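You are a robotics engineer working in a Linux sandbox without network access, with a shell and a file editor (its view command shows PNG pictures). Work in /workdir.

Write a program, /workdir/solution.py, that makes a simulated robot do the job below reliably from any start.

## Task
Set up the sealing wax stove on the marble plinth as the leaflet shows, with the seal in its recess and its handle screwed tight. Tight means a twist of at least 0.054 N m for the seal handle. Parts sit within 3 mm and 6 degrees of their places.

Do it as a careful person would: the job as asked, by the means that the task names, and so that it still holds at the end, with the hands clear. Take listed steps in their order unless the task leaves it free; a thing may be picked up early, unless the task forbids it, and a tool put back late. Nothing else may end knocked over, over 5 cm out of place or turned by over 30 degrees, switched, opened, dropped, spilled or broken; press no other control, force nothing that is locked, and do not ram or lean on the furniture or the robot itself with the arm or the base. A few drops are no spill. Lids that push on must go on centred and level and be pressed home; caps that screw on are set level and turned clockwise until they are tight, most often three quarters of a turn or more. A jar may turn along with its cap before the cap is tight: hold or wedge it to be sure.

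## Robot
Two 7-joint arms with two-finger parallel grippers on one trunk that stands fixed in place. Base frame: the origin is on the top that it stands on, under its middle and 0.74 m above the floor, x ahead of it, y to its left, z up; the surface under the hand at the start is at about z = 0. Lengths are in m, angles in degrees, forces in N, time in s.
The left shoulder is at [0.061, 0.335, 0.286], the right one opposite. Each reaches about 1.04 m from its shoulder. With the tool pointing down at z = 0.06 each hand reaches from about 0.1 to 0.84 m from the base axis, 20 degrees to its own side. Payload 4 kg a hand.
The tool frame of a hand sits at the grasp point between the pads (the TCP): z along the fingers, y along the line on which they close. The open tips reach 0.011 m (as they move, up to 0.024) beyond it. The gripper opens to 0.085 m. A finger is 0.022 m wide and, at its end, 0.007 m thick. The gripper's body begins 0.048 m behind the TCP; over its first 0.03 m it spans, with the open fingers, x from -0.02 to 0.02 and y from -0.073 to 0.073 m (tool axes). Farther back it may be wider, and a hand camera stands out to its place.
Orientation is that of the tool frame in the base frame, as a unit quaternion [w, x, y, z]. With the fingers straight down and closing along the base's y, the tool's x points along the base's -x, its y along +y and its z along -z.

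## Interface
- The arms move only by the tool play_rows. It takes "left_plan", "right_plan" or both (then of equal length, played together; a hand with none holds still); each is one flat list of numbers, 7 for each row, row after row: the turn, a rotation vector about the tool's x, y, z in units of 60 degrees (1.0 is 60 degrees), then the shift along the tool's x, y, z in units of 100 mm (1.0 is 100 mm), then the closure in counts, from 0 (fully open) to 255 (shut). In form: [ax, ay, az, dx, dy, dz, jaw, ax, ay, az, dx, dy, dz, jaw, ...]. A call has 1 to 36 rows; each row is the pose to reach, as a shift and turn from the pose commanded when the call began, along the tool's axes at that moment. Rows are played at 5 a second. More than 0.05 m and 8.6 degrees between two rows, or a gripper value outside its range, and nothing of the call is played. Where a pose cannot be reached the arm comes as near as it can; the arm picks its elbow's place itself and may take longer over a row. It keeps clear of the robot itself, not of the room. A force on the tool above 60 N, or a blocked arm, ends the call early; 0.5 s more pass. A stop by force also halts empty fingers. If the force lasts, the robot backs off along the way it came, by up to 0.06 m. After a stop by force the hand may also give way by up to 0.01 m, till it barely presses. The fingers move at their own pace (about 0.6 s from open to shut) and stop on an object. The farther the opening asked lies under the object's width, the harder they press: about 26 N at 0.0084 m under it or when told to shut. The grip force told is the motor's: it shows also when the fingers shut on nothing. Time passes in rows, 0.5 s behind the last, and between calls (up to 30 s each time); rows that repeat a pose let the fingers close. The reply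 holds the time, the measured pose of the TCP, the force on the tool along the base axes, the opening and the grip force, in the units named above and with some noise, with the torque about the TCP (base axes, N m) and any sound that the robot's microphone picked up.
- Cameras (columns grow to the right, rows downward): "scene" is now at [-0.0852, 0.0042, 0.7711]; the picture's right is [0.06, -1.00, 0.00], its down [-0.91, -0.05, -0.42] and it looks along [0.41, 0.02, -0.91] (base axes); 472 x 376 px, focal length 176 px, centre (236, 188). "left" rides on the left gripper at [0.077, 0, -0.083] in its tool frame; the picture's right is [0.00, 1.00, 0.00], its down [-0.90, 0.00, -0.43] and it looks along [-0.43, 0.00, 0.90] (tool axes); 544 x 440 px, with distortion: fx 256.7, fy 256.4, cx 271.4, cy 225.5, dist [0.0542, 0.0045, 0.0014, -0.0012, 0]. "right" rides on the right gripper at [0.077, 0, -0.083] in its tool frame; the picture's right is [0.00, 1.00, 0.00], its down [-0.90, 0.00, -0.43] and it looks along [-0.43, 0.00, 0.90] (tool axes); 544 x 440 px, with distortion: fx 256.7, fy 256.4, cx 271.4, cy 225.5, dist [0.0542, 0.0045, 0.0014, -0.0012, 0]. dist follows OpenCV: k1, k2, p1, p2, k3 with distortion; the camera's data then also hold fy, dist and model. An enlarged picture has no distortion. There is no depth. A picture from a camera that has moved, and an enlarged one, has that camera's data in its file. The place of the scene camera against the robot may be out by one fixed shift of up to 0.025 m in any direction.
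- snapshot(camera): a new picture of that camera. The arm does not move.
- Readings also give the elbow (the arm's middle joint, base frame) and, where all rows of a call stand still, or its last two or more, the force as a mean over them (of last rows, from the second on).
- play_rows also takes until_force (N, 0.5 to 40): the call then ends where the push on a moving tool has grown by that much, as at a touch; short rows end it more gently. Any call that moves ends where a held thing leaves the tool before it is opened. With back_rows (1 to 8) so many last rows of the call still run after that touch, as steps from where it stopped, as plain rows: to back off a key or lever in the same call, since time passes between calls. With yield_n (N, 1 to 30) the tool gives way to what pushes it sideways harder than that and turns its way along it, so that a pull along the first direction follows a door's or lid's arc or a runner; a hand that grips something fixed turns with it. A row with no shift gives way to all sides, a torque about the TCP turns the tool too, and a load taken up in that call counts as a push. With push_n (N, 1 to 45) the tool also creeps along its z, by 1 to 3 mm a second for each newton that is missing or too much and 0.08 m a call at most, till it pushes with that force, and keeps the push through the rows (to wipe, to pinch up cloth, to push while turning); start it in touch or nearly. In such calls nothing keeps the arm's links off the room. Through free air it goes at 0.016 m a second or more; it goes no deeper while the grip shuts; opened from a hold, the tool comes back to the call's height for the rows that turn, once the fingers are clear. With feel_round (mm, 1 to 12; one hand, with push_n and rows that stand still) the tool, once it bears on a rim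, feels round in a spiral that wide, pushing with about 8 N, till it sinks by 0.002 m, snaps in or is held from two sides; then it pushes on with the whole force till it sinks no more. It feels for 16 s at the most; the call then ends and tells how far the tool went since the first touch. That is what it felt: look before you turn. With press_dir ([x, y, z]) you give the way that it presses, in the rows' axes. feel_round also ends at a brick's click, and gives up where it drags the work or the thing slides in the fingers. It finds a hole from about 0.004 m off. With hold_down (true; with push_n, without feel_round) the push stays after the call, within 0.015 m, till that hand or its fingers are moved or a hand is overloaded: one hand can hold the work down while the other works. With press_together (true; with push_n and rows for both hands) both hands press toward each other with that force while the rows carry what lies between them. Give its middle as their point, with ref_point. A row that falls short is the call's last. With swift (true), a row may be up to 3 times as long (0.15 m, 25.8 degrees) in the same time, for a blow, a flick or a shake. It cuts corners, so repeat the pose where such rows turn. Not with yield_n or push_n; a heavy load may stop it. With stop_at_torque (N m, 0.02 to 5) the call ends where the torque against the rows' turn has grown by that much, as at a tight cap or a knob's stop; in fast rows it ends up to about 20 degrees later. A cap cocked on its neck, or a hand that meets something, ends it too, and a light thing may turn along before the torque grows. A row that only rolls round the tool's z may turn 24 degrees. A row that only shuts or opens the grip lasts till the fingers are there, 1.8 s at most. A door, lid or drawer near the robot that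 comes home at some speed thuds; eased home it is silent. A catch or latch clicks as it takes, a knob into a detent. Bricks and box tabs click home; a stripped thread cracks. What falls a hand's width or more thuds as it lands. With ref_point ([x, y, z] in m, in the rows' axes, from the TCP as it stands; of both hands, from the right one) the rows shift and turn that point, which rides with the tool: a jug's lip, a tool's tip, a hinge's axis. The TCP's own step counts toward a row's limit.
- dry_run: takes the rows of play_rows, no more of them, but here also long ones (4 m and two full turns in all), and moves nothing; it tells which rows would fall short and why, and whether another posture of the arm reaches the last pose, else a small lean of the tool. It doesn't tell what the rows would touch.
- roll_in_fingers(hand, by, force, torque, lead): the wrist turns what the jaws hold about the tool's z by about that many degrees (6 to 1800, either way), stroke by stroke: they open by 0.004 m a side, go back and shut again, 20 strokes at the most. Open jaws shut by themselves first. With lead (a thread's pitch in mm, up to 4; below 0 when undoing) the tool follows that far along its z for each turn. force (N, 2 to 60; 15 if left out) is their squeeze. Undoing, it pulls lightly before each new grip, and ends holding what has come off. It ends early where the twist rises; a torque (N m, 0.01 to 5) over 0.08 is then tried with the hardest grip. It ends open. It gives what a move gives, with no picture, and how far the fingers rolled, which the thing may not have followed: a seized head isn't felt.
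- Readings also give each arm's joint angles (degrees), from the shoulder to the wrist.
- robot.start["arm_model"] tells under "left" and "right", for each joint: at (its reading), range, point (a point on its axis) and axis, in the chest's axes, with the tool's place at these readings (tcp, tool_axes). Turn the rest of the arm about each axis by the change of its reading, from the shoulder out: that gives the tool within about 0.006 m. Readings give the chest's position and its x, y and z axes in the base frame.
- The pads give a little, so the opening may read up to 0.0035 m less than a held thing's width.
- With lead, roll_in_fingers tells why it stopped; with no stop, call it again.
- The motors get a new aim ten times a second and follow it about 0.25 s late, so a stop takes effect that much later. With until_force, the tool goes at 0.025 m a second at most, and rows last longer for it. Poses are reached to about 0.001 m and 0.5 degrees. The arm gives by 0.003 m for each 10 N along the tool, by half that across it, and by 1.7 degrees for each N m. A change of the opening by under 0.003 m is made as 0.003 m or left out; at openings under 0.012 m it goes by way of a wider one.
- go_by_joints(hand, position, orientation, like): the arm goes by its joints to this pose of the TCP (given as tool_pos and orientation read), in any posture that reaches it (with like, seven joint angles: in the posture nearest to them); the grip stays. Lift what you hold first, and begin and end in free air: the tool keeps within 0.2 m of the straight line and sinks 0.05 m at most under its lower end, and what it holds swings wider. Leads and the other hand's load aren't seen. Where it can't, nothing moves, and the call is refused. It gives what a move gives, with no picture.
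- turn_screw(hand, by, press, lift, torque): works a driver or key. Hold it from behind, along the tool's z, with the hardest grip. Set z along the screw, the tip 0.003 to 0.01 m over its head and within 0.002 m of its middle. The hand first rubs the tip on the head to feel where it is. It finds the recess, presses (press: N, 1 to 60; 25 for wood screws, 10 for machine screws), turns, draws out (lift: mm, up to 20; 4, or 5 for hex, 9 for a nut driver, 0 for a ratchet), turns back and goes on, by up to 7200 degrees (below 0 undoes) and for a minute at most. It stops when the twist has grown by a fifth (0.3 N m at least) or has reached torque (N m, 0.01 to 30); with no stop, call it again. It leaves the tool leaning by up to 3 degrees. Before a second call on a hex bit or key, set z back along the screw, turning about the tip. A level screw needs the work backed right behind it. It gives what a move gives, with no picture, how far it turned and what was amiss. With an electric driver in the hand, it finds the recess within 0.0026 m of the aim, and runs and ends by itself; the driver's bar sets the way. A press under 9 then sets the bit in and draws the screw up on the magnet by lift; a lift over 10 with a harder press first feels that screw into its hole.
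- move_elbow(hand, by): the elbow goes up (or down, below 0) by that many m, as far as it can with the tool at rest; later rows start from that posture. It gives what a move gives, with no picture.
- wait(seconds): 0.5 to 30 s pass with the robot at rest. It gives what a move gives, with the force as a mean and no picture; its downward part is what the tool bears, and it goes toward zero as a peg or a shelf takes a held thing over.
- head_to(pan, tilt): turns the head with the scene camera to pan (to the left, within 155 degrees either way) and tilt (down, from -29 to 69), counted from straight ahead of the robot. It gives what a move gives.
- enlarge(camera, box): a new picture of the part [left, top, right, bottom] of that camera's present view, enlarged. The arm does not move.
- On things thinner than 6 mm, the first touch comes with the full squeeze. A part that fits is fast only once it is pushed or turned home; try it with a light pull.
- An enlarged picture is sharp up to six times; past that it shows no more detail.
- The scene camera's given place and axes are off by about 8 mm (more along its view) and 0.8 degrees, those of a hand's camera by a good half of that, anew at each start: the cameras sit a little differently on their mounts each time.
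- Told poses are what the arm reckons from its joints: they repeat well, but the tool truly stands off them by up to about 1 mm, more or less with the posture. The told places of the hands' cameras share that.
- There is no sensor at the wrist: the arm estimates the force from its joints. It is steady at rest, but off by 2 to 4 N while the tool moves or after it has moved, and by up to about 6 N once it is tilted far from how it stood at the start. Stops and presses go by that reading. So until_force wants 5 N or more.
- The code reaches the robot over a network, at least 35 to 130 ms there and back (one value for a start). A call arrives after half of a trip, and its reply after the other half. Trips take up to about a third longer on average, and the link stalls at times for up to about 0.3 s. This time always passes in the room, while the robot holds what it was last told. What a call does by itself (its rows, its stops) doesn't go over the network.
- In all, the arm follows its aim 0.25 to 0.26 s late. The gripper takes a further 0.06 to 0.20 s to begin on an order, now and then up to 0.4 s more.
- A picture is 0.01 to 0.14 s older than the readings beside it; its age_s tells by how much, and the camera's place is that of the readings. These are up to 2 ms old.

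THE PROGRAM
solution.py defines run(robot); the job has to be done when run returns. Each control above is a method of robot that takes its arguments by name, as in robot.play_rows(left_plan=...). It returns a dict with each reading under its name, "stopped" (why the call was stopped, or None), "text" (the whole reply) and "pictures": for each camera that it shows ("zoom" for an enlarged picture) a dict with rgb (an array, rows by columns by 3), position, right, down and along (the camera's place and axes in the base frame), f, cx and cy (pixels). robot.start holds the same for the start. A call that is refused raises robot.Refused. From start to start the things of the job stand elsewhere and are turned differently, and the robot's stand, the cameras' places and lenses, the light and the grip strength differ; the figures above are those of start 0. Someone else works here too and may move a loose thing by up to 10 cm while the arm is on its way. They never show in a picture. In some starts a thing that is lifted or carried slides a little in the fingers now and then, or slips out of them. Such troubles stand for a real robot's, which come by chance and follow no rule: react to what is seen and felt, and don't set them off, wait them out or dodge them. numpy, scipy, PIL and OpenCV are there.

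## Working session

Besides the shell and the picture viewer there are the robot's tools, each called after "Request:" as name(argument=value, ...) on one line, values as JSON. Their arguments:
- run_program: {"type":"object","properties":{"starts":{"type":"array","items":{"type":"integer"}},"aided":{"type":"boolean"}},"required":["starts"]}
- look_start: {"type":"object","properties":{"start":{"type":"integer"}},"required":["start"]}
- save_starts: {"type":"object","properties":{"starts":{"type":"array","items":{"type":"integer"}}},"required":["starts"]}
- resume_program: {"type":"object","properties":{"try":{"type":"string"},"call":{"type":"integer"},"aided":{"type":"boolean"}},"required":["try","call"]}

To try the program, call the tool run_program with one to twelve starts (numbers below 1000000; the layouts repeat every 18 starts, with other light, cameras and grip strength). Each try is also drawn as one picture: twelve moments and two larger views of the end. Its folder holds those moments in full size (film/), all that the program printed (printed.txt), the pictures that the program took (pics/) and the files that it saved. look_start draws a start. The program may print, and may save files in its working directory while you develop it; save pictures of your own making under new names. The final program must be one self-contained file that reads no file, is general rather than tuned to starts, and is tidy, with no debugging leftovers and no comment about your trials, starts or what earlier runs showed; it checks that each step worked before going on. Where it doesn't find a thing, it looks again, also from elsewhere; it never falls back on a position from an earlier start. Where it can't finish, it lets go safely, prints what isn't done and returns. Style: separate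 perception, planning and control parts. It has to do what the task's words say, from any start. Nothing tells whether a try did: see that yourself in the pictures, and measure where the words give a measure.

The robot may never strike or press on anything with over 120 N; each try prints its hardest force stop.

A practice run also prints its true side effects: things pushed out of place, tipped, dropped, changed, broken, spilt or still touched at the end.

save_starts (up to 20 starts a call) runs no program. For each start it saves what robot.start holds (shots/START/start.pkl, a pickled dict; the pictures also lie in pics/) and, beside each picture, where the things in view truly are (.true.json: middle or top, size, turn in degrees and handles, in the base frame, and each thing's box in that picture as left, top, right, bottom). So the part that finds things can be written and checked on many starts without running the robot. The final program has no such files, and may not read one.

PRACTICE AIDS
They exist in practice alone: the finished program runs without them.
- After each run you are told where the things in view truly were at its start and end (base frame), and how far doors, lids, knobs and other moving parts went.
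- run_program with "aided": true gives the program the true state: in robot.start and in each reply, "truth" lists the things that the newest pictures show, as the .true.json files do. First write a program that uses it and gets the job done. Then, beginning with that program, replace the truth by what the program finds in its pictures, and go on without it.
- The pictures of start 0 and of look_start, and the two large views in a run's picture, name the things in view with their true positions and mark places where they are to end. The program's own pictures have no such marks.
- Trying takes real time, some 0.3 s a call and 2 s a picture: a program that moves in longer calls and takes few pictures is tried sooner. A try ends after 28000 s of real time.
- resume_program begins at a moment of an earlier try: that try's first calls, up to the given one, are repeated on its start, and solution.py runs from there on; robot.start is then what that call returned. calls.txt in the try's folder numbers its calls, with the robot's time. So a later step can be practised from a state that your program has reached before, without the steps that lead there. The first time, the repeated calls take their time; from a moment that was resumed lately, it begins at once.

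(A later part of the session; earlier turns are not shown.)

View /workdir/dev/v.png

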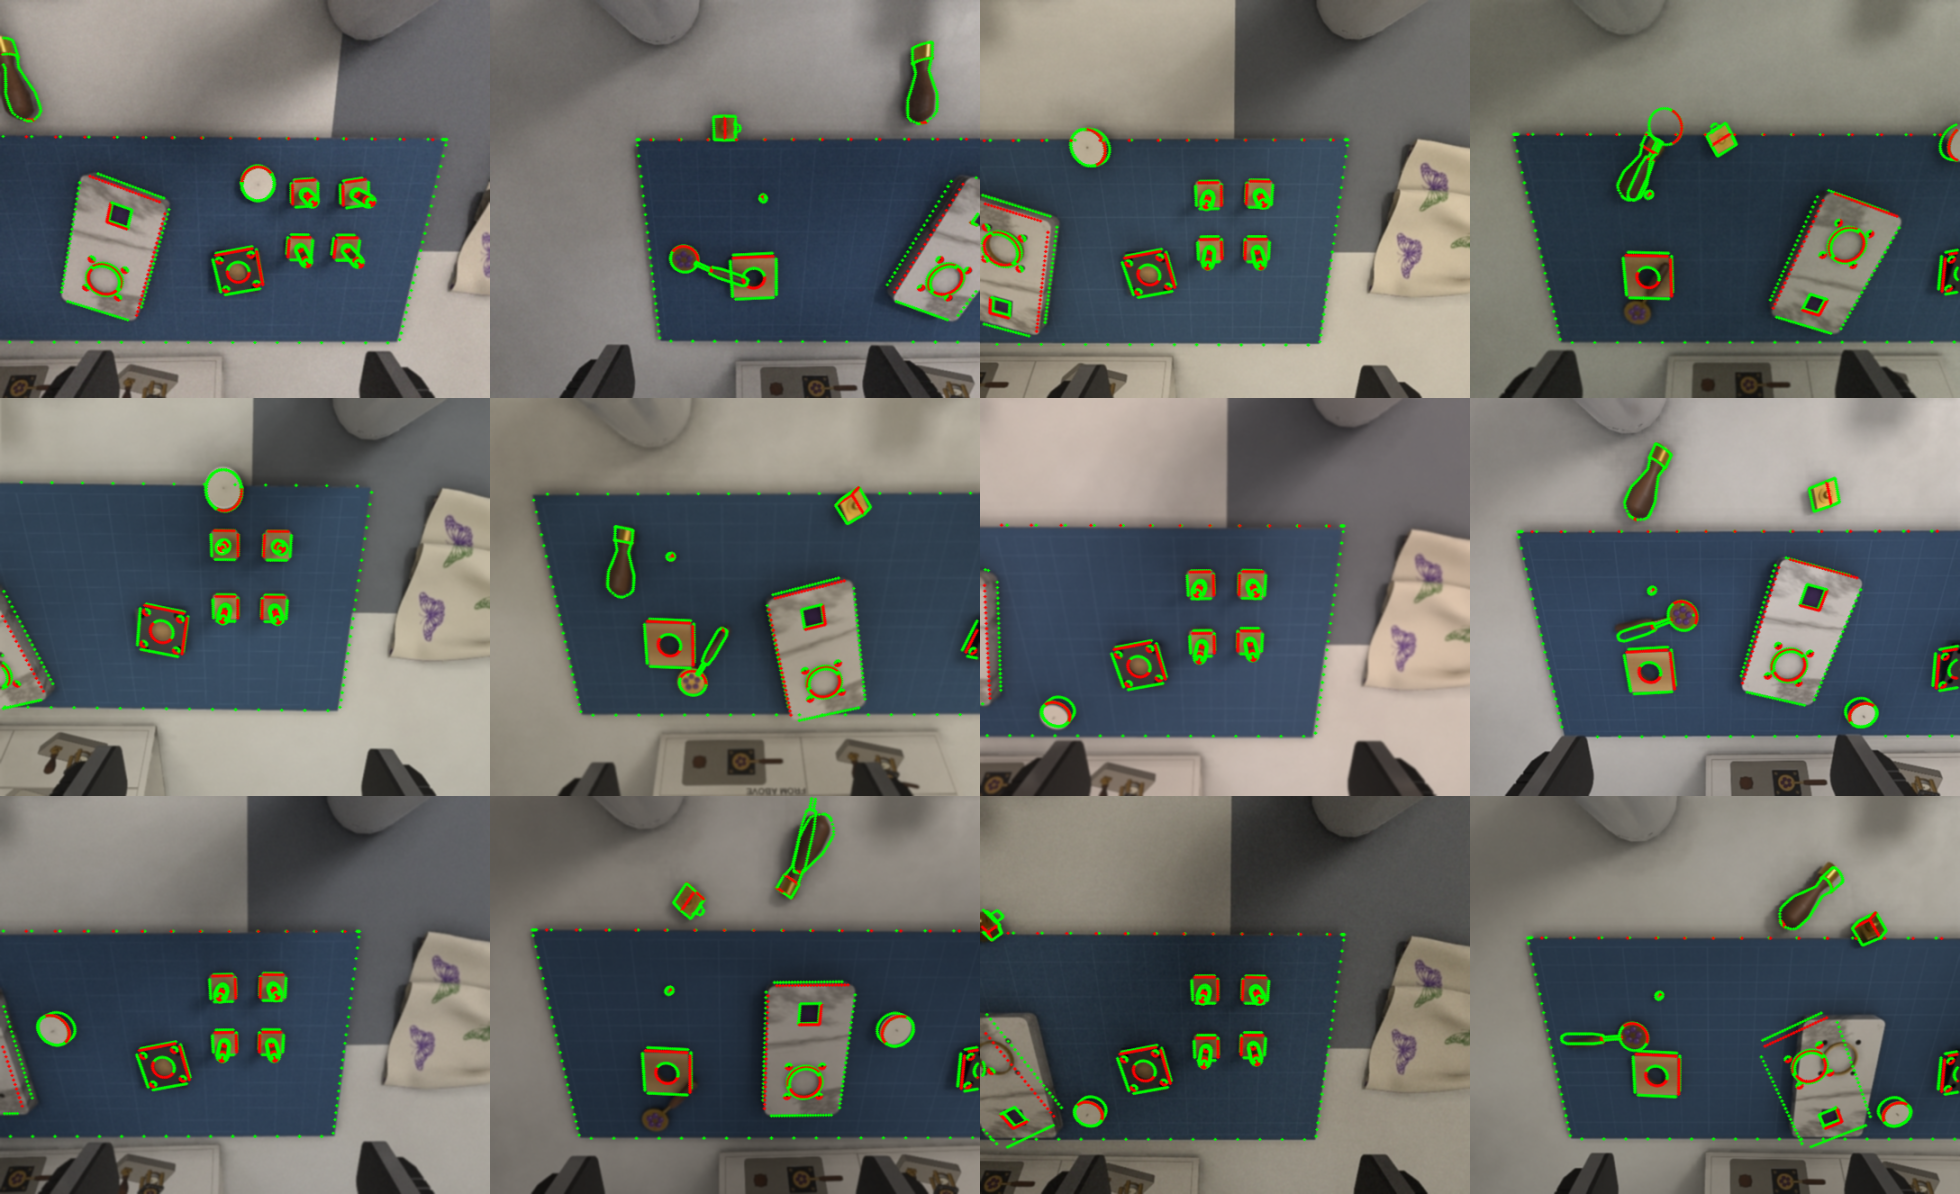

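```bash
cd /workdir; ls; ls src dev runs | head -120; cat src/10_geometry.py
```

```text
dev
pics
runs
shots
solution.py
src
start0
dev:
a.py
c1.py
cal11.npy
env.py
exp10.py
exp12.py
exp8.py
g1.png
g2.png
kin0.py
lib0.py
m1.py
m2.py
m3.py
m4.py
m5.py
m6.py
show.py
t1.py
t2.py
v.png
v0.png
v1.png
v2.png

runs:
002_start0
003_start0
004_start11
005_start11
006_start12
006_start13
006_start15
006_start16
006_start17
006_start2
007_start4
008_start1
008_start4
008_start9
010_start22
010_start40
010_start58
011_start58
012_start0
012_start1
012_start10
012_start11
012_start12
012_start13
012_start14
012_start2
012_start3
012_start5
012_start6
012_start7

src:
10_geometry.py
20_perception.py
25_scene.py
"""Sets up the sealing wax stove as its leaflet shows.

The file has five parts: shapes, perception, planning, control and the job itself.
Lengths are in metres (shape tables in millimetres), angles in degrees, poses 4 x 4 matrices.
"""
from collections import namedtuple
from dataclasses import dataclass, field
from functools import cached_property, lru_cache
from itertools import islice, product

import cv2
import numpy as np
from scipy.spatial.transform import Rotation

MM = 1e-3
X, Y, Z = np.eye(3)


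# ======================================================================================
# Shapes: poses, solids, and the things of the job
# ======================================================================================

def shift(offset):
    pose = np.eye(4)
    pose[:3, 3] = offset
    return pose


def at(x, y, z):
    return shift(np.array([x, y, z]) * MM)


def turn(axis, degrees=1.0):
    """The pose that turns about axis by degrees times the length of axis."""
    pose = np.eye(4)
    pose[:3, :3] = cv2.Rodrigues(np.radians(np.asarray(axis, float) * degrees))[0]
    return pose


def turn_about(point, axis, degrees=1.0):
    return shift(point) @ turn(axis, degrees) @ shift(-np.asarray(point))


def inverse(pose):
    result = np.eye(4)
    result[:3, :3] = pose[:3, :3].T
    result[:3, 3] = -pose[:3, 3] @ pose[:3, :3]
    return result


def carry(pose, points):
    return points @ pose[:3, :3].T + pose[:3, 3]


def length(vectors):
    return np.sqrt(np.square(vectors).sum(-1))


def unit(vectors):
    return vectors / (length(vectors)[..., None] + 1e-12)


def angle_between(a, b):
    return np.degrees(np.arccos(np.clip((unit(a) * unit(b)).sum(-1), -1, 1)))


def rotation_vector(pose):
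    return Rotation.from_matrix(pose[..., :3, :3]).as_rotvec(degrees=True)


def heading(vector):
    return np.degrees(np.arctan2(vector[..., 1], vector[..., 0]))


def wrap(degrees, period=360.0):
    return (degrees + period / 2) % period - period / 2


def aligning(a, b):
    """The axis and angle of the least turn that brings direction a onto direction b."""
    axis = np.cross(a, b)
    if length(axis) < 1e-9:
        axis = np.cross(a, X if abs(a[0]) < 0.9 else Y)
    return unit(axis), angle_between(a, b)


def spread(low, high, spacing):
    """The middles of equal cells, about spacing long, between low and high."""
    count = max(1, round((high - low) / spacing))
    return low + (np.arange(count) + 0.5) * (high - low) / count


def span(low, high, spacing):
    """Equal steps, spacing long at most, from low to high."""
    return np.linspace(low, high, int(np.ceil((high - low) / spacing)) + 1)


class Solid:
    """A simple body within a shape. An edge point has a tangent and the normals of two faces."""

    def __init__(self, colour, frame):
        self.colour, self.frame, self.into = colour, frame, inverse(frame)

    def distance(self, points):
        return self.own_distance(carry(self.into, points))

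    def edges(self, eye):
        points, *directions = self.own_edges(carry(self.into, eye))
        return [carry(self.frame, points)] + [d @ self.frame[:3, :3].T for d in directions]

    def surface(self, spacing):
        points = self.own_surface(spacing)
        return carry(self.frame, points)


def outside(a, b):
    """The distance from a corner's two faces, given the signed distance from each."""
    return np.where((a > 0) & (b > 0), np.hypot(a, b), np.maximum(a, b))


class Round(Solid):
    """A body turned about its z, from (z, radius) pairs."""

    def __init__(self, colour, profile, frame=np.eye(4)):
        super().__init__(colour, frame)
        self.z, self.r = np.array(profile, float).T * MM

    def own_distance(self, p):
        radial = np.hypot(p[..., 0], p[..., 1]) - np.interp(p[..., 2], self.z, self.r)
        return outside(radial, np.maximum(self.z[0] - p[..., 2], p[..., 2] - self.z[-1]))

    def side(self, z, phi):
        """Points of the turned side, with the slope's direction and the normal at them."""
        k = np.clip(np.searchsorted(self.z, z) - 1, 0, len(self.z) - 2)
        slope = (np.diff(self.r) / np.diff(self.z))[k][:, None]
        out = np.stack([np.cos(phi), np.sin(phi), 0 * phi], 1)
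        points = out * np.interp(z, self.z, self.r)[:, None] + np.outer(z, Z)
        return points, unit(out * slope + Z), unit(out - slope * Z)

    @cached_property
    def rims(self):
        rims = []
        for end, face in ((0, -Z), (-1, Z)):
            count = int(np.clip(self.r[end] / MM * 3, 10, 48))
            phi = spread(0, 2 * np.pi, 2 * np.pi / count)
            points, _, normals = self.side(np.full(count, self.z[end]), phi)
            rims.append((points, unit(np.cross(Z, normals)), normals, np.tile(face, (count, 1))))
        return [np.vstack(column) for column in zip(*rims)]

    def own_edges(self, eye):
        z = spread(self.z[0], self.z[-1], 2 * MM)
        radius = np.interp(z, self.z, self.r)
        slope = (np.interp(z + 1e-6, self.z, self.r) - radius) / 1e-6
        cosine = (radius + slope * (eye[2] - z)) / (np.hypot(eye[0], eye[1]) + 1e-9)
        z, half = z[abs(cosine) < 0.9], np.arccos(cosine[abs(cosine) < 0.9])
        points, tangents, normals = self.side(np.r_[z, z], np.arctan2(eye[1], eye[0]) + np.r_[half, -half])
        lean = 0.01 * unit(eye - points)
        limbs = (points, tangents, normals + lean, normals - lean)
        return [np.vstack(pair) for pair in zip(self.rims, limbs)]

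    def own_surface(self, spacing):
        rings = [(z, np.interp(z, self.z, self.r)) for z in np.union1d(self.z, span(*self.z[[0, -1]], spacing))]
        rings += [(self.z[end], r) for end in (0, -1) for r in spread(0, self.r[end], spacing)]
        return np.array([(r * np.cos(phi), r * np.sin(phi), z) for z, r in rings
                         for phi in spread(0, 2 * np.pi, min(spacing / r, np.pi / 4))])


class Block(Solid):
    """A box about the origin of its frame, with the edges along its z rounded."""

    def __init__(self, colour, size, frame, rounding=0.0):
        super().__init__(colour, frame)
        self.half, self.rounding = np.array(size, float) * MM / 2, rounding * MM

    def own_distance(self, p):
        x, y = (abs(p[..., k]) - self.half[k] + self.rounding for k in (0, 1))
        return outside(outside(x, y) - self.rounding, abs(p[..., 2]) - self.half[2])

    @cached_property
    def creases(self):
        rows = []
        for along, a, b in ((X, Y, Z), (Y, X, Z), (Z, X, Y))[:2 if self.rounding else 3]:
            reach = self.half @ along - self.rounding
            for sa, sb, t in product((-1, 1), (-1, 1), spread(-reach, reach, max(2 * MM, reach / 12))):
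                rows.append(((sa * a + sb * b) * self.half + t * along, along, sa * a, sb * b))
        return list(np.array(rows).transpose(1, 0, 2))

    def own_edges(self, eye):
        return self.creases

    def own_surface(self, spacing):
        points = np.array(list(product(*(span(-half, half, spacing) for half in self.half))))
        points = points[(abs(points) > self.half - 1e-6).any(1)]
        core = np.clip(points[:, :2], self.rounding - self.half[:2], self.half[:2] - self.rounding)
        beyond = points[:, :2] - core
        points[:, :2] = core + unit(beyond) * np.minimum(length(beyond), self.rounding)[:, None]
        return points


@dataclass(eq=False)
class Shape:
    """Solids less holes.

    order: how often it repeats about its z (0: every turn looks alike).
    mark: the colour that gives it away in a picture, with that patch's middle and radius.
    rests: the (tilt about y, spin about z) pairs in which it may lie, upright first.
    """
    name: str
    solids: list
    holes: list = field(default_factory=list)
    order: int = 1
    mark: tuple = None
    rests: tuple = ((0, 0),)

    def distance(self, points):
        result = np.min([solid.distance(points) for solid in self.solids], 0)
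        for hole in self.holes:
            result = np.maximum(result, -hole.distance(points))
        return result

    @cached_property
    def skin(self):
        """Points all over the surface, closer together on the smaller solids."""
        sizes = [length(np.ptp(solid.surface(1.0), axis=0)) for solid in self.solids]
        return np.vstack([solid.surface(max(4 * MM, size / 12)) for solid, size in zip(self.solids, sizes)])

    @cached_property
    def middle(self):
        return (self.skin.min(0) + self.skin.max(0)) / 2

    @cached_property
    def radius(self):
        return length(self.skin - self.middle).max()

    def hides(self, points, eye):
        """Which of the points this shape hides from eye."""
        rays = unit(eye - points)
        return self.distance(points[:, None] + rays[:, None] * RAY_STEPS[:, None]).min(1) < -0.1 * MM

    def edges(self, eye):
        """The edge points that show from eye: points, tangents, outward, colours, on the outline."""
        columns = []
        for solid in self.solids + self.holes:
            points, tangents, first, second = solid.edges(eye)
            hollow = solid in self.holes
            first = -first if hollow else first
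            facing = [np.einsum("ij,ij->i", normal, eye - points) > 0 for normal in (first, second)]
            shown = facing[1] & (second[:, 2] ** 2 > 0.9) if hollow else facing[0] | facing[1]
            colours = np.full(len(points), solid.colour)
            columns.append([c[shown] for c in (points, tangents, first + second, colours, facing[0] != facing[1])])
        columns = [np.concatenate(column) for column in zip(*columns)]
        shown = ~self.hides(columns[0], eye)
        return [column[shown] for column in columns]


RAY_STEPS = np.r_[0.5, 1, 2, 3.5, np.arange(5, 30, 3), np.arange(32, 115, 6)] * MM
BLUE, WHITE, DARK, BRASS, WOOD, TAN, PURPLE, MIRROR = range(8)

# The plinth's own frame: x runs from the ring to the recess, z = 0 is its underside.
RING_X, RECESS_X, PLINTH_TOP = -35, 52, 24
CORNERS = [(-21, -21), (-21, 21), (21, 21), (21, -21)]
BOARD_TOP = 11 * MM
FLOORS = np.array([0, 11, 23, 35]) * MM  # table, board, holders, plinth

BOARD = Shape("board", [Block(BLUE, (280, 800, 11), at(0, 0, 5.5))], order=2)
HOLDER = Shape("pillar holder", [Block(TAN, (30, 30, 12), at(0, 0, 6), 3)],
               [Round(TAN, [(2, 3.4), (12, 3.4)])], order=4, mark=(TAN, (0, 0, 12), 15))
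STAND = Shape("plate stand", [Block(TAN, (36, 36, 12), at(0, 0, -6), 3)], order=4)
REST = Shape("spoon rest", [Block(TAN, (60, 60, 12), at(0, 0, 6), 3)],
             [Round(TAN, [(0, 14.4), (12, 14.4)])], order=4, mark=(TAN, (0, 0, 12), 30))
PEG = Shape("peg", [Round(TAN, [(0, 3.5), (13, 3.5)])], order=0, mark=(TAN, (0, 0, 11), 4))

PLINTH = Shape(
    "plinth",
    [Block(WHITE, (170, 100, 24), at(0, 0, 12), 8),
     Round(BRASS, [(24, 21.8), (29, 21.8)], at(RING_X, 0, 0)),
     Block(PURPLE, (24.9, 24.9, 0.1), at(RECESS_X, 0, 17.95))],
    [Round(BRASS, [(24, 19.6), (29, 19.6)], at(RING_X, 0, 0)),
     Block(WHITE, (24.9, 24.9, 6), at(RECESS_X, 0, 21))]
    + [Round(WHITE, [(14, 3.4), (24, 3.4)], at(RING_X + x, y, 0)) for x, y in CORNERS],
    mark=(WHITE, (0, 0, 24), 55))
TEA_LIGHT = Shape(
    "tea light",
    [Round(MIRROR, [(0, 19), (15.9, 18.99)]), Round(WHITE, [(15.9, 19), (16, 19)])],
    order=0, mark=(WHITE, (0, 0, 16), 19), rests=((0, 0), (90, 0)))
PILLAR = Shape(
    "pillar",
    [Round(BRASS, [(0, 2), (1.5, 3), (9, 3)]), Round(BRASS, [(9, 6), (57, 6)]),
     Round(BRASS, [(57, 3), (64.5, 3), (66, 2)])],
    order=0, mark=(BRASS, (0, 0, 33), 9), rests=((0, 0), (90, 0)))
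PLATE = Shape(
    "plate", [Block(DARK, (58, 58, 8), at(0, 0, 4), 4)],
    [Round(DARK, [(0, 14.4), (8, 14.4)])] + [Round(DARK, [(0, 3.74), (8, 3.74)], at(x, y, 0)) for x, y in CORNERS],
    order=4, mark=(DARK, (0, 0, 8), 30), rests=((0, 0), (15, 0)))
SPOON = Shape(
    "spoon",
    [Round(BRASS, [(-9.1, 7.9), (-5.2, 12.2), (0, 13.6)]), Round(BRASS, [(0, 18), (2.1, 18)]),
     Round(BRASS, [(0, 1.9), (22.8, 1.9)], at(-16, 0, 2.3) @ turn(Y, -74.7)),
     Round(WOOD, [(37.7, 4.5), (50, 6.2), (82.8, 6.2), (88, 4)], at(0, 0, 8.7) @ turn(Y, -90))],
    mark=(WOOD, (-63, 0, 8.7), 10), rests=((0, 0), (-9, 0), (-17, 0), (170, 180)))
HEAD = Shape(
    "seal head",
    [Block(BRASS, (24, 24, 14), at(0, 0, 7)), Round(BRASS, [(14, 8.3), (17, 8.3)]),
     Round(BRASS, [(17, 4.15), (25.8, 4.15), (27, 3)])],
    order=4, mark=(BRASS, (0, 0, 9), 13), rests=((0, 0), (20, 45), (35, 0), (65, 0), (90, 0), (125, 0)))
HANDLE = Shape(
    "seal handle",
    [Round(BRASS, [(0, 9.3), (13.9, 9.3)]),
     Round(WOOD, [(13.9, 8.5), (24, 6.2), (32, 8.7), (40, 11.2), (48, 14.1), (56, 14.45), (62, 14.45),
                  (66, 14.1), (70, 11.2), (75, 3.9)])],
    order=0, mark=(WOOD, (0, 0, 52), 15), rests=((0, 0), (76, 0), (84, 0), (96, 0)))


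def tip_reach(gap):
    """How far the finger tips stand beyond the tool's point; they swing forward as they close."""
    return (11 + np.sqrt(57 ** 2 - (gap / MM / 2 - 5) ** 2) - np.sqrt(57 ** 2 - 37.5 ** 2)) * MM


def pads(gap):
    half, tip = gap / MM / 2, tip_reach(gap) / MM
    return [Block(DARK, (22, 39, 7.5), at(0, side * (half + 3.75), tip - 19.5) @ turn(X, 90), 4) for side in (-1, 1)]


def fingers(gap):
    half, tip = gap / MM / 2, tip_reach(gap) / MM
    links = [(Block(DARK, (18, 9, 34), at(0, side * (half + 10), tip - 24)),
              Block(DARK, (36, 38, 20), at(0, side * (half + 14), tip - 51))) for side in (-1, 1)]
    return pads(gap) + [link for pair in links for link in pair]


PALM = [Block(DARK, (38, 146, 58), at(0, 0, -77)), Round(DARK, [(-190, 42), (-106, 38)]),
        Round(DARK, [(-330, 48), (-190, 46)]), Block(DARK, (26, 34, 38), at(-44, 0, -104)),
        Block(DARK, (66, 40, 44), at(68, 0, -104)), Block(DARK, (50, 90, 32), at(56, 0, -158))]


@lru_cache(maxsize=None)
def hand(gap_mm):
    """The hand with its camera and wrist in the tool frame, for an opening in whole millimetres."""
    return Shape("hand", fingers(gap_mm * MM) + PALM)


@dataclass(eq=False)
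class Thing:
    """A shape at a pose. views are the pictures in which it has been seen there."""
    shape: Shape
    pose: np.ndarray
    views: list = field(default_factory=list)

    @property
    def middle(self):
        return carry(self.pose, self.shape.middle)

    @property
    def bottom(self):
        return carry(self.pose, self.shape.skin)[:, 2].min()

    def distance(self, points):
        return self.shape.distance(carry(inverse(self.pose), points))
```

```bash
cd /workdir; cat src/20_perception.py; cat src/25_scene.py
```

```text
# ======================================================================================
# Perception: fitting the shapes to the edges in the hand cameras' pictures
# ======================================================================================

# Tones are (brightness, red over blue, green over both) as logarithms, counted from the board's blue.
TONES = {
    BLUE: ((-2.0, -0.5, -0.12), (0.9, 0.28, 0.12)),
    WHITE: ((0.2, 0.33, -0.10), (3.0, 0.92, 0.10)),
    DARK: ((-3.0, 0.25, -0.12), (0.3, 0.85, 0.10)),
    BRASS: ((-2.0, 0.10, 0.11), (3.0, 4.00, 2.00)),
    WOOD: ((-2.0, 0.85, -0.16), (0.7, 1.90, 0.04)),
    TAN: ((0.0, 0.90, 0.02), (3.0, 1.70, 0.17)),
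    PURPLE: ((-2.0, -0.2, -2.00), (1.0, 0.90, -0.20)),
    MIRROR: ((-9.0, -9.0, -9.00), (9.0, 9.00, 9.00)),
}
TONE_SOFTNESS = np.array([0.4, 0.16, 0.06], np.float32)
CAMERA_MOUNT = at(77, 0, -83) @ turn(Y, -25.4) @ turn(Z, 90)
PICTURE_SIZE, PICTURE_MIDDLE = np.array([544, 440]), np.array([271.4, 225.5])
PICTURE_FOCAL, PICTURE_BULGE = 256.5, 0.0542

Edges = namedtuple("Edges", "points pixels normals colours outline weights")


def tones(rgb):
    red, green, blue = cv2.split(np.log(rgb + np.float32(4)))
    return cv2.merge([green, red - blue, green - (red + blue) / 2])


def board_blue(rgb):
    """The tone of the board in a picture of which it fills a good part."""
    all_tones = tones(cv2.blur(rgb.astype(np.float32), (3, 3))).reshape(-1, 3)
    return np.median(all_tones[all_tones[:, 1] < np.percentile(all_tones[:, 1], 8) + 0.15], 0)


def sample(image, pixels):
    flat = pixels.astype(np.float32).reshape(len(pixels), -1, 2)
    values = cv2.remap(image, flat, None, cv2.INTER_LINEAR, borderMode=cv2.BORDER_REPLICATE)
    return values.reshape(pixels.shape[:-1] + image.shape[2:])


def contrast(a, b):
    """How plainly two colours differ, from 0 to 1."""
    difference = length(a - b) / (length(a + b) / 2 + 30)
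    return difference ** 2 / (difference ** 2 + 0.1 ** 2)


@dataclass
class Camera:
    """What is learnt about a hand's camera: its pose on the tool and the board's tone in it."""
    mount: np.ndarray
    blue: np.ndarray = None

    def box(self, tool, point, radius):
        """The part of the picture that shows a ball about point, or None if that is out of view."""
        x, y, depth = carry(inverse(tool @ self.mount), point)
        if depth < 0.03:
            return None
        slant = np.array([x, y]) / depth
        middle = PICTURE_MIDDLE + PICTURE_FOCAL * slant * (1 + PICTURE_BULGE * slant @ slant)
        size = PICTURE_FOCAL * radius / depth
        if (middle < size / 2).any() or (middle > PICTURE_SIZE - size / 2).any():
            return None
        half = np.clip(size * (1 + slant @ slant / 2), 37, 180) * np.array([1.23, 1])
        middle = np.clip(middle, half + 1, PICTURE_SIZE - half - 1)
        return [*(middle - half), *(middle + half)]


class View:
    """An enlarged picture, with the pose of the camera that took it."""

    def __init__(self, picture, camera, tool, gap=None):
        self.pose = tool @ camera.mount
        self.eye, self.into = self.pose[:3, 3], inverse(self.pose)
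        self.focal, self.centre = float(picture["f"]), np.array([picture["cx"], picture["cy"]], float)
        self.rgb = cv2.GaussianBlur(picture["rgb"].astype(np.float32), (0, 0), 0.8)
        self.size, self.blue, self.maps = np.array(self.rgb.shape[1::-1]), camera.blue, {}
        self.open = np.ones(self.rgb.shape[:2], np.uint8)
        for solid in fingers(gap) + PALM[:1] if gap is not None else []:
            corners = self.project(carry(tool, solid.surface(1.0)))
            cv2.fillConvexPoly(self.open, cv2.convexHull(corners.astype(np.int32)), 0)
        self.open = cv2.erode(self.open, np.ones((7, 7), np.uint8))

    def project(self, points):
        local = carry(self.into, points)
        return self.focal * local[..., :2] / np.maximum(local[..., 2:], 0.01) + self.centre

    def onto_level(self, pixels, height):
        """Where the rays of the pixels meet a level."""
        slant = (np.asarray(pixels) - self.centre) / self.focal
        rays = slant @ self.pose[:3, :2].T + self.pose[:3, 2]
        return self.eye + rays * (height - self.eye[2]) / np.minimum(rays[..., 2:], -0.05)

    def scale(self, point):
        """Pixels a metre at this point."""
        return self.focal / max(carry(self.into, point)[2], 0.01)

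    def shows(self, pixels):
        column, row = np.clip(pixels, 0, self.size - 1).astype(int).T
        return ((pixels > 2) & (pixels < self.size - 3)).all(1) & (self.open[row, column] > 0)

    def likeness(self, colour):
        """How much each pixel looks like the colour, from 0 to 1."""
        if colour not in self.maps:
            low, high = np.array(TONES[colour], np.float32)
            tone = tones(self.rgb) - self.blue
            inside = np.minimum(tone - low, high - tone) / TONE_SOFTNESS
            self.maps[colour] = np.clip(inside.min(2) + 0.5, 0, 1).astype(np.float32)
        return self.maps[colour]

    def own_colour(self, colours, pixels):
        result = np.zeros(pixels.shape[:-1], np.float32)
        for colour in set(colours):
            result[colours == colour] = sample(self.likeness(colour), pixels[colours == colour])
        return result

    def edges(self, shape, pose, others=()):
        """The shape's edge points that should show in this picture."""
        points, tangents, outward, colours, outline = shape.edges(carry(inverse(pose), self.eye))
        points, tangents, outward = carry(pose, points), tangents @ pose[:3, :3].T, outward @ pose[:3, :3].T
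        pixels = self.project(points)
        along, out = (self.project(points + MM * d) - pixels for d in (tangents, outward))
        normals = unit(along[:, ::-1] * [1, -1])
        normals *= np.where((normals * out).sum(1) < 0, -1, 1)[:, None]
        middle, shown = carry(pose, shape.middle), self.shows(pixels)
        for other in others:
            if length(other.middle - middle) < other.shape.radius + shape.radius + 0.06:
                into = inverse(other.pose)
                shown[shown] = ~other.shape.hides(carry(into, points[shown]), carry(into, self.eye))
        foreshortening = np.minimum(length(along) / (self.scale(middle) * MM), 1)
        weights = foreshortening * np.where(outline, 1, 0.4) * np.where(colours == MIRROR, 0.3, 1)
        return Edges(*(c[shown] for c in (points, pixels, normals, colours, outline, weights)))

    def evidence(self, edges, pixels, side):
        """How well each edge point is borne out at the pixels, looking side pixels to either side."""
        step = side * edges.normals[:, None]
        inner, outer = pixels - step, pixels + step
        own, other = self.own_colour(edges.colours, inner), self.own_colour(edges.colours, outer)
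        colour = own * (1 - 0.5 * other * edges.outline[:, None])
        return contrast(sample(self.rgb, inner), sample(self.rgb, outer)) * (0.1 + 0.9 * colour)

    def slide(self, shape, pose, reach, others=()):
        """The best score of the shape when moved across the picture by up to reach, and that move."""
        edges, scale = self.edges(shape, pose, others), self.scale(carry(pose, shape.middle))
        if len(edges.points) < 12:
            return 0.0, np.zeros(3)
        edges = Edges(*(column[::1 + len(edges.points) // 130] for column in edges))
        side = max(1.5, min(0.06 * shape.radius, reach / 2) * scale)
        steps = side * np.arange(-(count := int(reach * scale / side + 0.5)), count + 1)
        moves = np.stack(np.meshgrid(steps, steps), -1).reshape(-1, 2)
        scores = edges.weights @ self.evidence(edges, edges.pixels[:, None] + moves, side)
        scores *= (1 - 0.05 * (length(moves) / (reach * scale)) ** 2) / (edges.weights.sum() + 3)
        return scores.max(), self.pose[:3, :2] @ moves[scores.argmax()] / scale

    def nearest_edges(self, edges, reach):
        """For each edge point: how many pixels outward the picture's edge lies, and how plain it is."""
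        count, side = int(reach / 0.6) + 2, 1.2
        offsets = 0.6 * np.arange(-count, count + 1)
        pixels = edges.pixels[:, None] + offsets[:, None] * edges.normals[:, None]
        across, along = side * edges.normals[:, None], 1.5 * edges.normals[:, None, ::-1] * [1, -1]
        inner, outer = (sum(sample(self.rgb, pixels + sign * across + k * along) for k in (-1, 0, 1)) / 3
                        for sign in (-1, 1))
        slope = length(inner - outer)
        peak = (slope[:, 1:-1] >= slope[:, :-2]) & (slope[:, 1:-1] > slope[:, 2:])
        plain = np.sqrt(contrast(inner, outer) * self.evidence(edges, pixels, 3.0))[:, 1:-1] * peak
        best = (plain * np.exp(-(offsets[1:-1] / reach) ** 2)).argmax(1)
        rows = np.arange(len(best))
        before, top, after = (slope[rows, best + k] for k in range(3))
        fine = np.clip((before - after) / (2 * (before - 2 * top + after) - 1e-6), -0.5, 0.5)
        return offsets[best + 1] + 0.6 * fine, plain[rows, best]

    def support(self, shape, pose, others=()):
        """The share of the shape's edges that the picture shows where they should be."""
        edges = self.edges(shape, pose, others)
        if len(edges.points) < 12:
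            return None
        near = max(1.0, 0.45 * MM * self.scale(carry(pose, shape.middle)))
        offsets, plain = self.nearest_edges(edges, 2 * near)
        return edges.weights @ (plain * np.exp(-(offsets / near) ** 2 / 2)) / (edges.weights.sum() + 3)


Fit = namedtuple("Fit", "pose support")


def fit(shape, guess, views, slack, reach=0.0, others=(), axes=np.eye(3)):
    """The pose near guess at which the shape's edges lie on those in the views.

    slack says how far the pose is likely to lie from guess: along the three axes (mm) and about
    them (degrees). All views but the last may be off by a shift of their own, as the arm is.
    """
    pose, start = guess, carry(guess, shape.middle)
    shifts = np.array([view.slide(shape, guess, reach, others)[1] if reach else np.zeros(3) for view in views])
    pose, shifts = shift(shifts[-1]) @ pose, shifts - shifts[-1]
    stiffness = np.kron(np.eye(2), axes.T) / (np.asarray(slack) * np.repeat([MM, np.pi / 180], 3))[:, None]
    count = 3 + 3 * len(views)
    for width in np.array([2.2, 1.6, 1.1, 0.8, 0.6, 0.5]) * MM * (1 + shape.radius / 0.05):
        middle, sights = carry(pose, shape.middle), []
        for k, view in enumerate(views):
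            edges = view.edges(shape, shift(shifts[k]) @ pose, others)
            if len(edges.points) >= 12:
                pixels = max(2.0, width * view.scale(middle))
                offsets, plain = view.nearest_edges(edges, pixels)
                gradient = np.stack([((view.project(edges.points + 1e-5 * axis) - edges.pixels) * edges.normals).sum(1)
                                     for axis in (X, Y, Z)], 1) / 1e-5
                rows = np.zeros((len(offsets), count + 3))
                rows[:, :6] = np.hstack([gradient, np.cross(edges.points - middle - shifts[k], gradient)])
                rows[:, 6 + 3 * k:9 + 3 * k] = gradient
                weights = edges.weights * plain * 60 / (edges.weights.sum() + 30)
                sights.append((rows[:, :count], offsets, weights, pixels / 3))
        prior = np.eye(count) / (1.5 * MM)
        prior[:6, :6] = stiffness
        strayed = np.r_[middle - start, np.radians(rotation_vector(pose @ inverse(guess))), shifts[:-1].ravel()]
        step = np.zeros(count)
        for softness in (2, 1.4, 1, 1):
            normal, pull = prior.T @ prior, -prior.T @ prior @ strayed
            for rows, offsets, weights, noise in sights:
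                weighted = rows.T * weights / (1 + ((offsets - rows @ step) / (softness * noise)) ** 2) ** 2
                normal, pull = normal + weighted @ rows, pull + weighted @ offsets
            step = np.linalg.solve(normal, pull)
        pose = shift(step[:3]) @ turn_about(middle, np.degrees(step[3:6])) @ pose
        shifts[:-1] += step[6:].reshape(-1, 3)
    supports = [view.support(shape, shift(offset) @ pose, others) for view, offset in zip(views, shifts)]
    return Fit(pose, [support or 0.0 for support in supports])


def calibrate(picture, camera, gap):
    """The camera's true pose on the tool, from where the open finger pads show in its picture."""
    view = View(picture, camera, np.eye(4))
    shape = Shape("pads", pads(gap))
    guesses = [shift(depth * MM * view.pose[:3, 2]) for depth in range(-12, 13, 3)]
    guess = max(guesses, key=lambda pose: view.slide(shape, pose, 10 * MM)[0])
    found = fit(shape, guess, [view], (10, 10, 10, 0.5, 0.5, 0.5), 10 * MM)
    return inverse(found.pose) @ camera.mount, found.support[0]


class Scene:
    """What is known to be on the table, and how to find a thing among the rest."""

    def __init__(self, views):
        self.board = Thing(BOARD, self.find_board(views))
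        self.things = []

    @staticmethod
    def find_board(views):
        points = []
        for view in views:
            blue = ((view.likeness(BLUE) > 0.5) * view.open).astype(np.uint8)
            rows, columns = np.nonzero(cv2.morphologyEx(blue, cv2.MORPH_OPEN, np.ones((15, 15))))
            points.append(view.onto_level(np.c_[columns, rows], BOARD_TOP))
        middle, size, angle = cv2.minAreaRect(np.vstack(points)[:, :2].astype(np.float32))
        guess = shift([*middle, 0]) @ turn(Z, wrap(angle + 90 * (size[0] > size[1]), 180))
        return fit(BOARD, guess, views, (30, 30, 0.5, 0.1, 0.1, 3)).pose

    def others(self, *left_out):
        return [thing for thing in self.things if thing not in left_out]

    def on_board(self, points, margin=0.0):
        local = carry(inverse(self.board.pose), points)
        return (abs(local[..., :2]) < BOARD.solids[0].half[:2] - margin).all(-1)

    def in_work_area(self, points):
        x, y, _ = np.moveaxis(carry(inverse(self.board.pose), points), -1, 0)
        return (x > -0.32) & (x < 0.20) & (abs(y) < 0.50)

    def floor_under(self, point):
        """The height of the table, board or plinth at this place."""
        for thing in self.things:
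            if thing.shape is PLINTH and thing.distance(np.array([*point[:2], 20 * MM])) < 0:
                return BOARD_TOP + PLINTH_TOP * MM
        return BOARD_TOP if self.on_board(point) else 0.0

    def patches(self, shape, view, others, count):
        """The pixels that look most like the shape's mark, and belong to none of the others."""
        colour, _, radius = shape.mark
        grid = np.stack(np.meshgrid(*map(np.arange, view.size)), -1)
        places = view.onto_level(grid, BOARD_TOP)
        free = view.open * (self.on_board(places, 3 * MM) if colour in (WHITE, DARK, TAN) else self.in_work_area(places))
        for other in others:
            for solid in other.shape.solids if other.shape is not PLINTH or colour == WHITE else []:
                corners = view.project(carry(other.pose, solid.surface(0.01)))
                cv2.fillConvexPoly(free, cv2.convexHull(corners.astype(np.int32)), 0)
        size = radius * MM * view.scale(places[tuple(view.size[::-1] // 2)])
        likeness = view.likeness(colour) * free
        response = cv2.GaussianBlur(likeness, (0, 0), 0.6 * size) - cv2.GaussianBlur(likeness, (0, 0), 1.3 * size)
        peaks = (response >= cv2.dilate(response, np.ones((int(size) | 1,) * 2))) & (response > 0.06)
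        return grid[peaks][np.argsort(-response[peaks])[:count]]

    def guesses(self, shape, view, pixel, rests, step):
        """The poses in which the shape may lie with its mark at this pixel."""
        mark = np.array(shape.mark[1]) * MM
        floor = self.floor_under(view.onto_level(pixel, 2 * BOARD_TOP)) if shape is not PLINTH else BOARD_TOP
        for tilt, spin in rests:
            rest = turn(Y, tilt) @ turn(Z, spin)
            height = floor + carry(rest, mark)[2] - carry(rest, shape.skin)[:, 2].min()
            period = 360 if tilt else 360 / shape.order if shape.order else step
            for yaw in spread(0, period, step):
                yield shift(view.onto_level(pixel, height)) @ turn(Z, yaw) @ rest @ shift(-mark)

    def spot(self, shape, views, others, rests=None, count=5):
        """Rough poses at which the shape may be, the likeliest first."""
        found = []
        for view in views:
            for pixel in self.patches(shape, view, others, count):
                guesses = list(self.guesses(shape, view, pixel, rests or shape.rests, 20))
                slides = [view.slide(shape, guess, 0.35 * shape.radius) for guess in guesses]
                best = np.argmax([score for score, _ in slides])
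                found.append((slides[best][0], shift(slides[best][1]) @ guesses[best]))
        distinct = []
        for score, pose in sorted(found, key=lambda entry: -entry[0]):
            middle = carry(pose, shape.middle)
            if all(length(middle - carry(other, shape.middle)) > shape.radius for _, other in distinct):
                distinct.append((score, pose))
        return distinct

    def recognise(self, shape, rough, views, others, rests=None):
        """How the shape lies near a rough pose, whichever way round, by enlarged views of that place."""
        pixel = views[-1].project(carry(rough, np.array(shape.mark[1]) * MM))
        guesses = list(self.guesses(shape, views[-1], pixel, rests or shape.rests, 12))
        reach = 6 * MM + 0.2 * shape.radius
        scores = [sum(view.slide(shape, guess, reach)[0] for view in views) for guess in guesses]
        fits = [self.settle(shape, guesses[k], views, reach, others) for k in np.argsort(scores)[:-7:-1]]
        return max(fits, key=lambda found: np.mean(found.support))

    def settle(self, shape, guess, views, reach, others, level=False):
        """Fits a thing at rest: freely at first, then level and on its floor where it nearly is."""
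        found = fit(shape, guess, views, (20, 20, 1, 0.2, 0.2, 15) if level else (20, 20, 6, 8, 8, 15), reach, others)
        if level:
            return found
        thing = Thing(shape, found.pose)
        axis, lean = aligning(found.pose[:3, 2], Z)
        if lean < 5:
            thing.pose = turn_about(thing.middle, axis, lean) @ thing.pose
        drop = min(FLOORS - thing.bottom, key=abs)
        if abs(drop) < 4 * MM:
            ray = thing.middle - views[-1].eye
            thing.pose = shift(ray * drop / min(ray[2], -0.5 * length(ray))) @ thing.pose
        slack = (20, 20, 0.7 if abs(drop) < 4 * MM else 6, *[0.2 if lean < 5 else 3] * 2, 10)
        return fit(shape, thing.pose, views, slack, 3 * MM, others)
```

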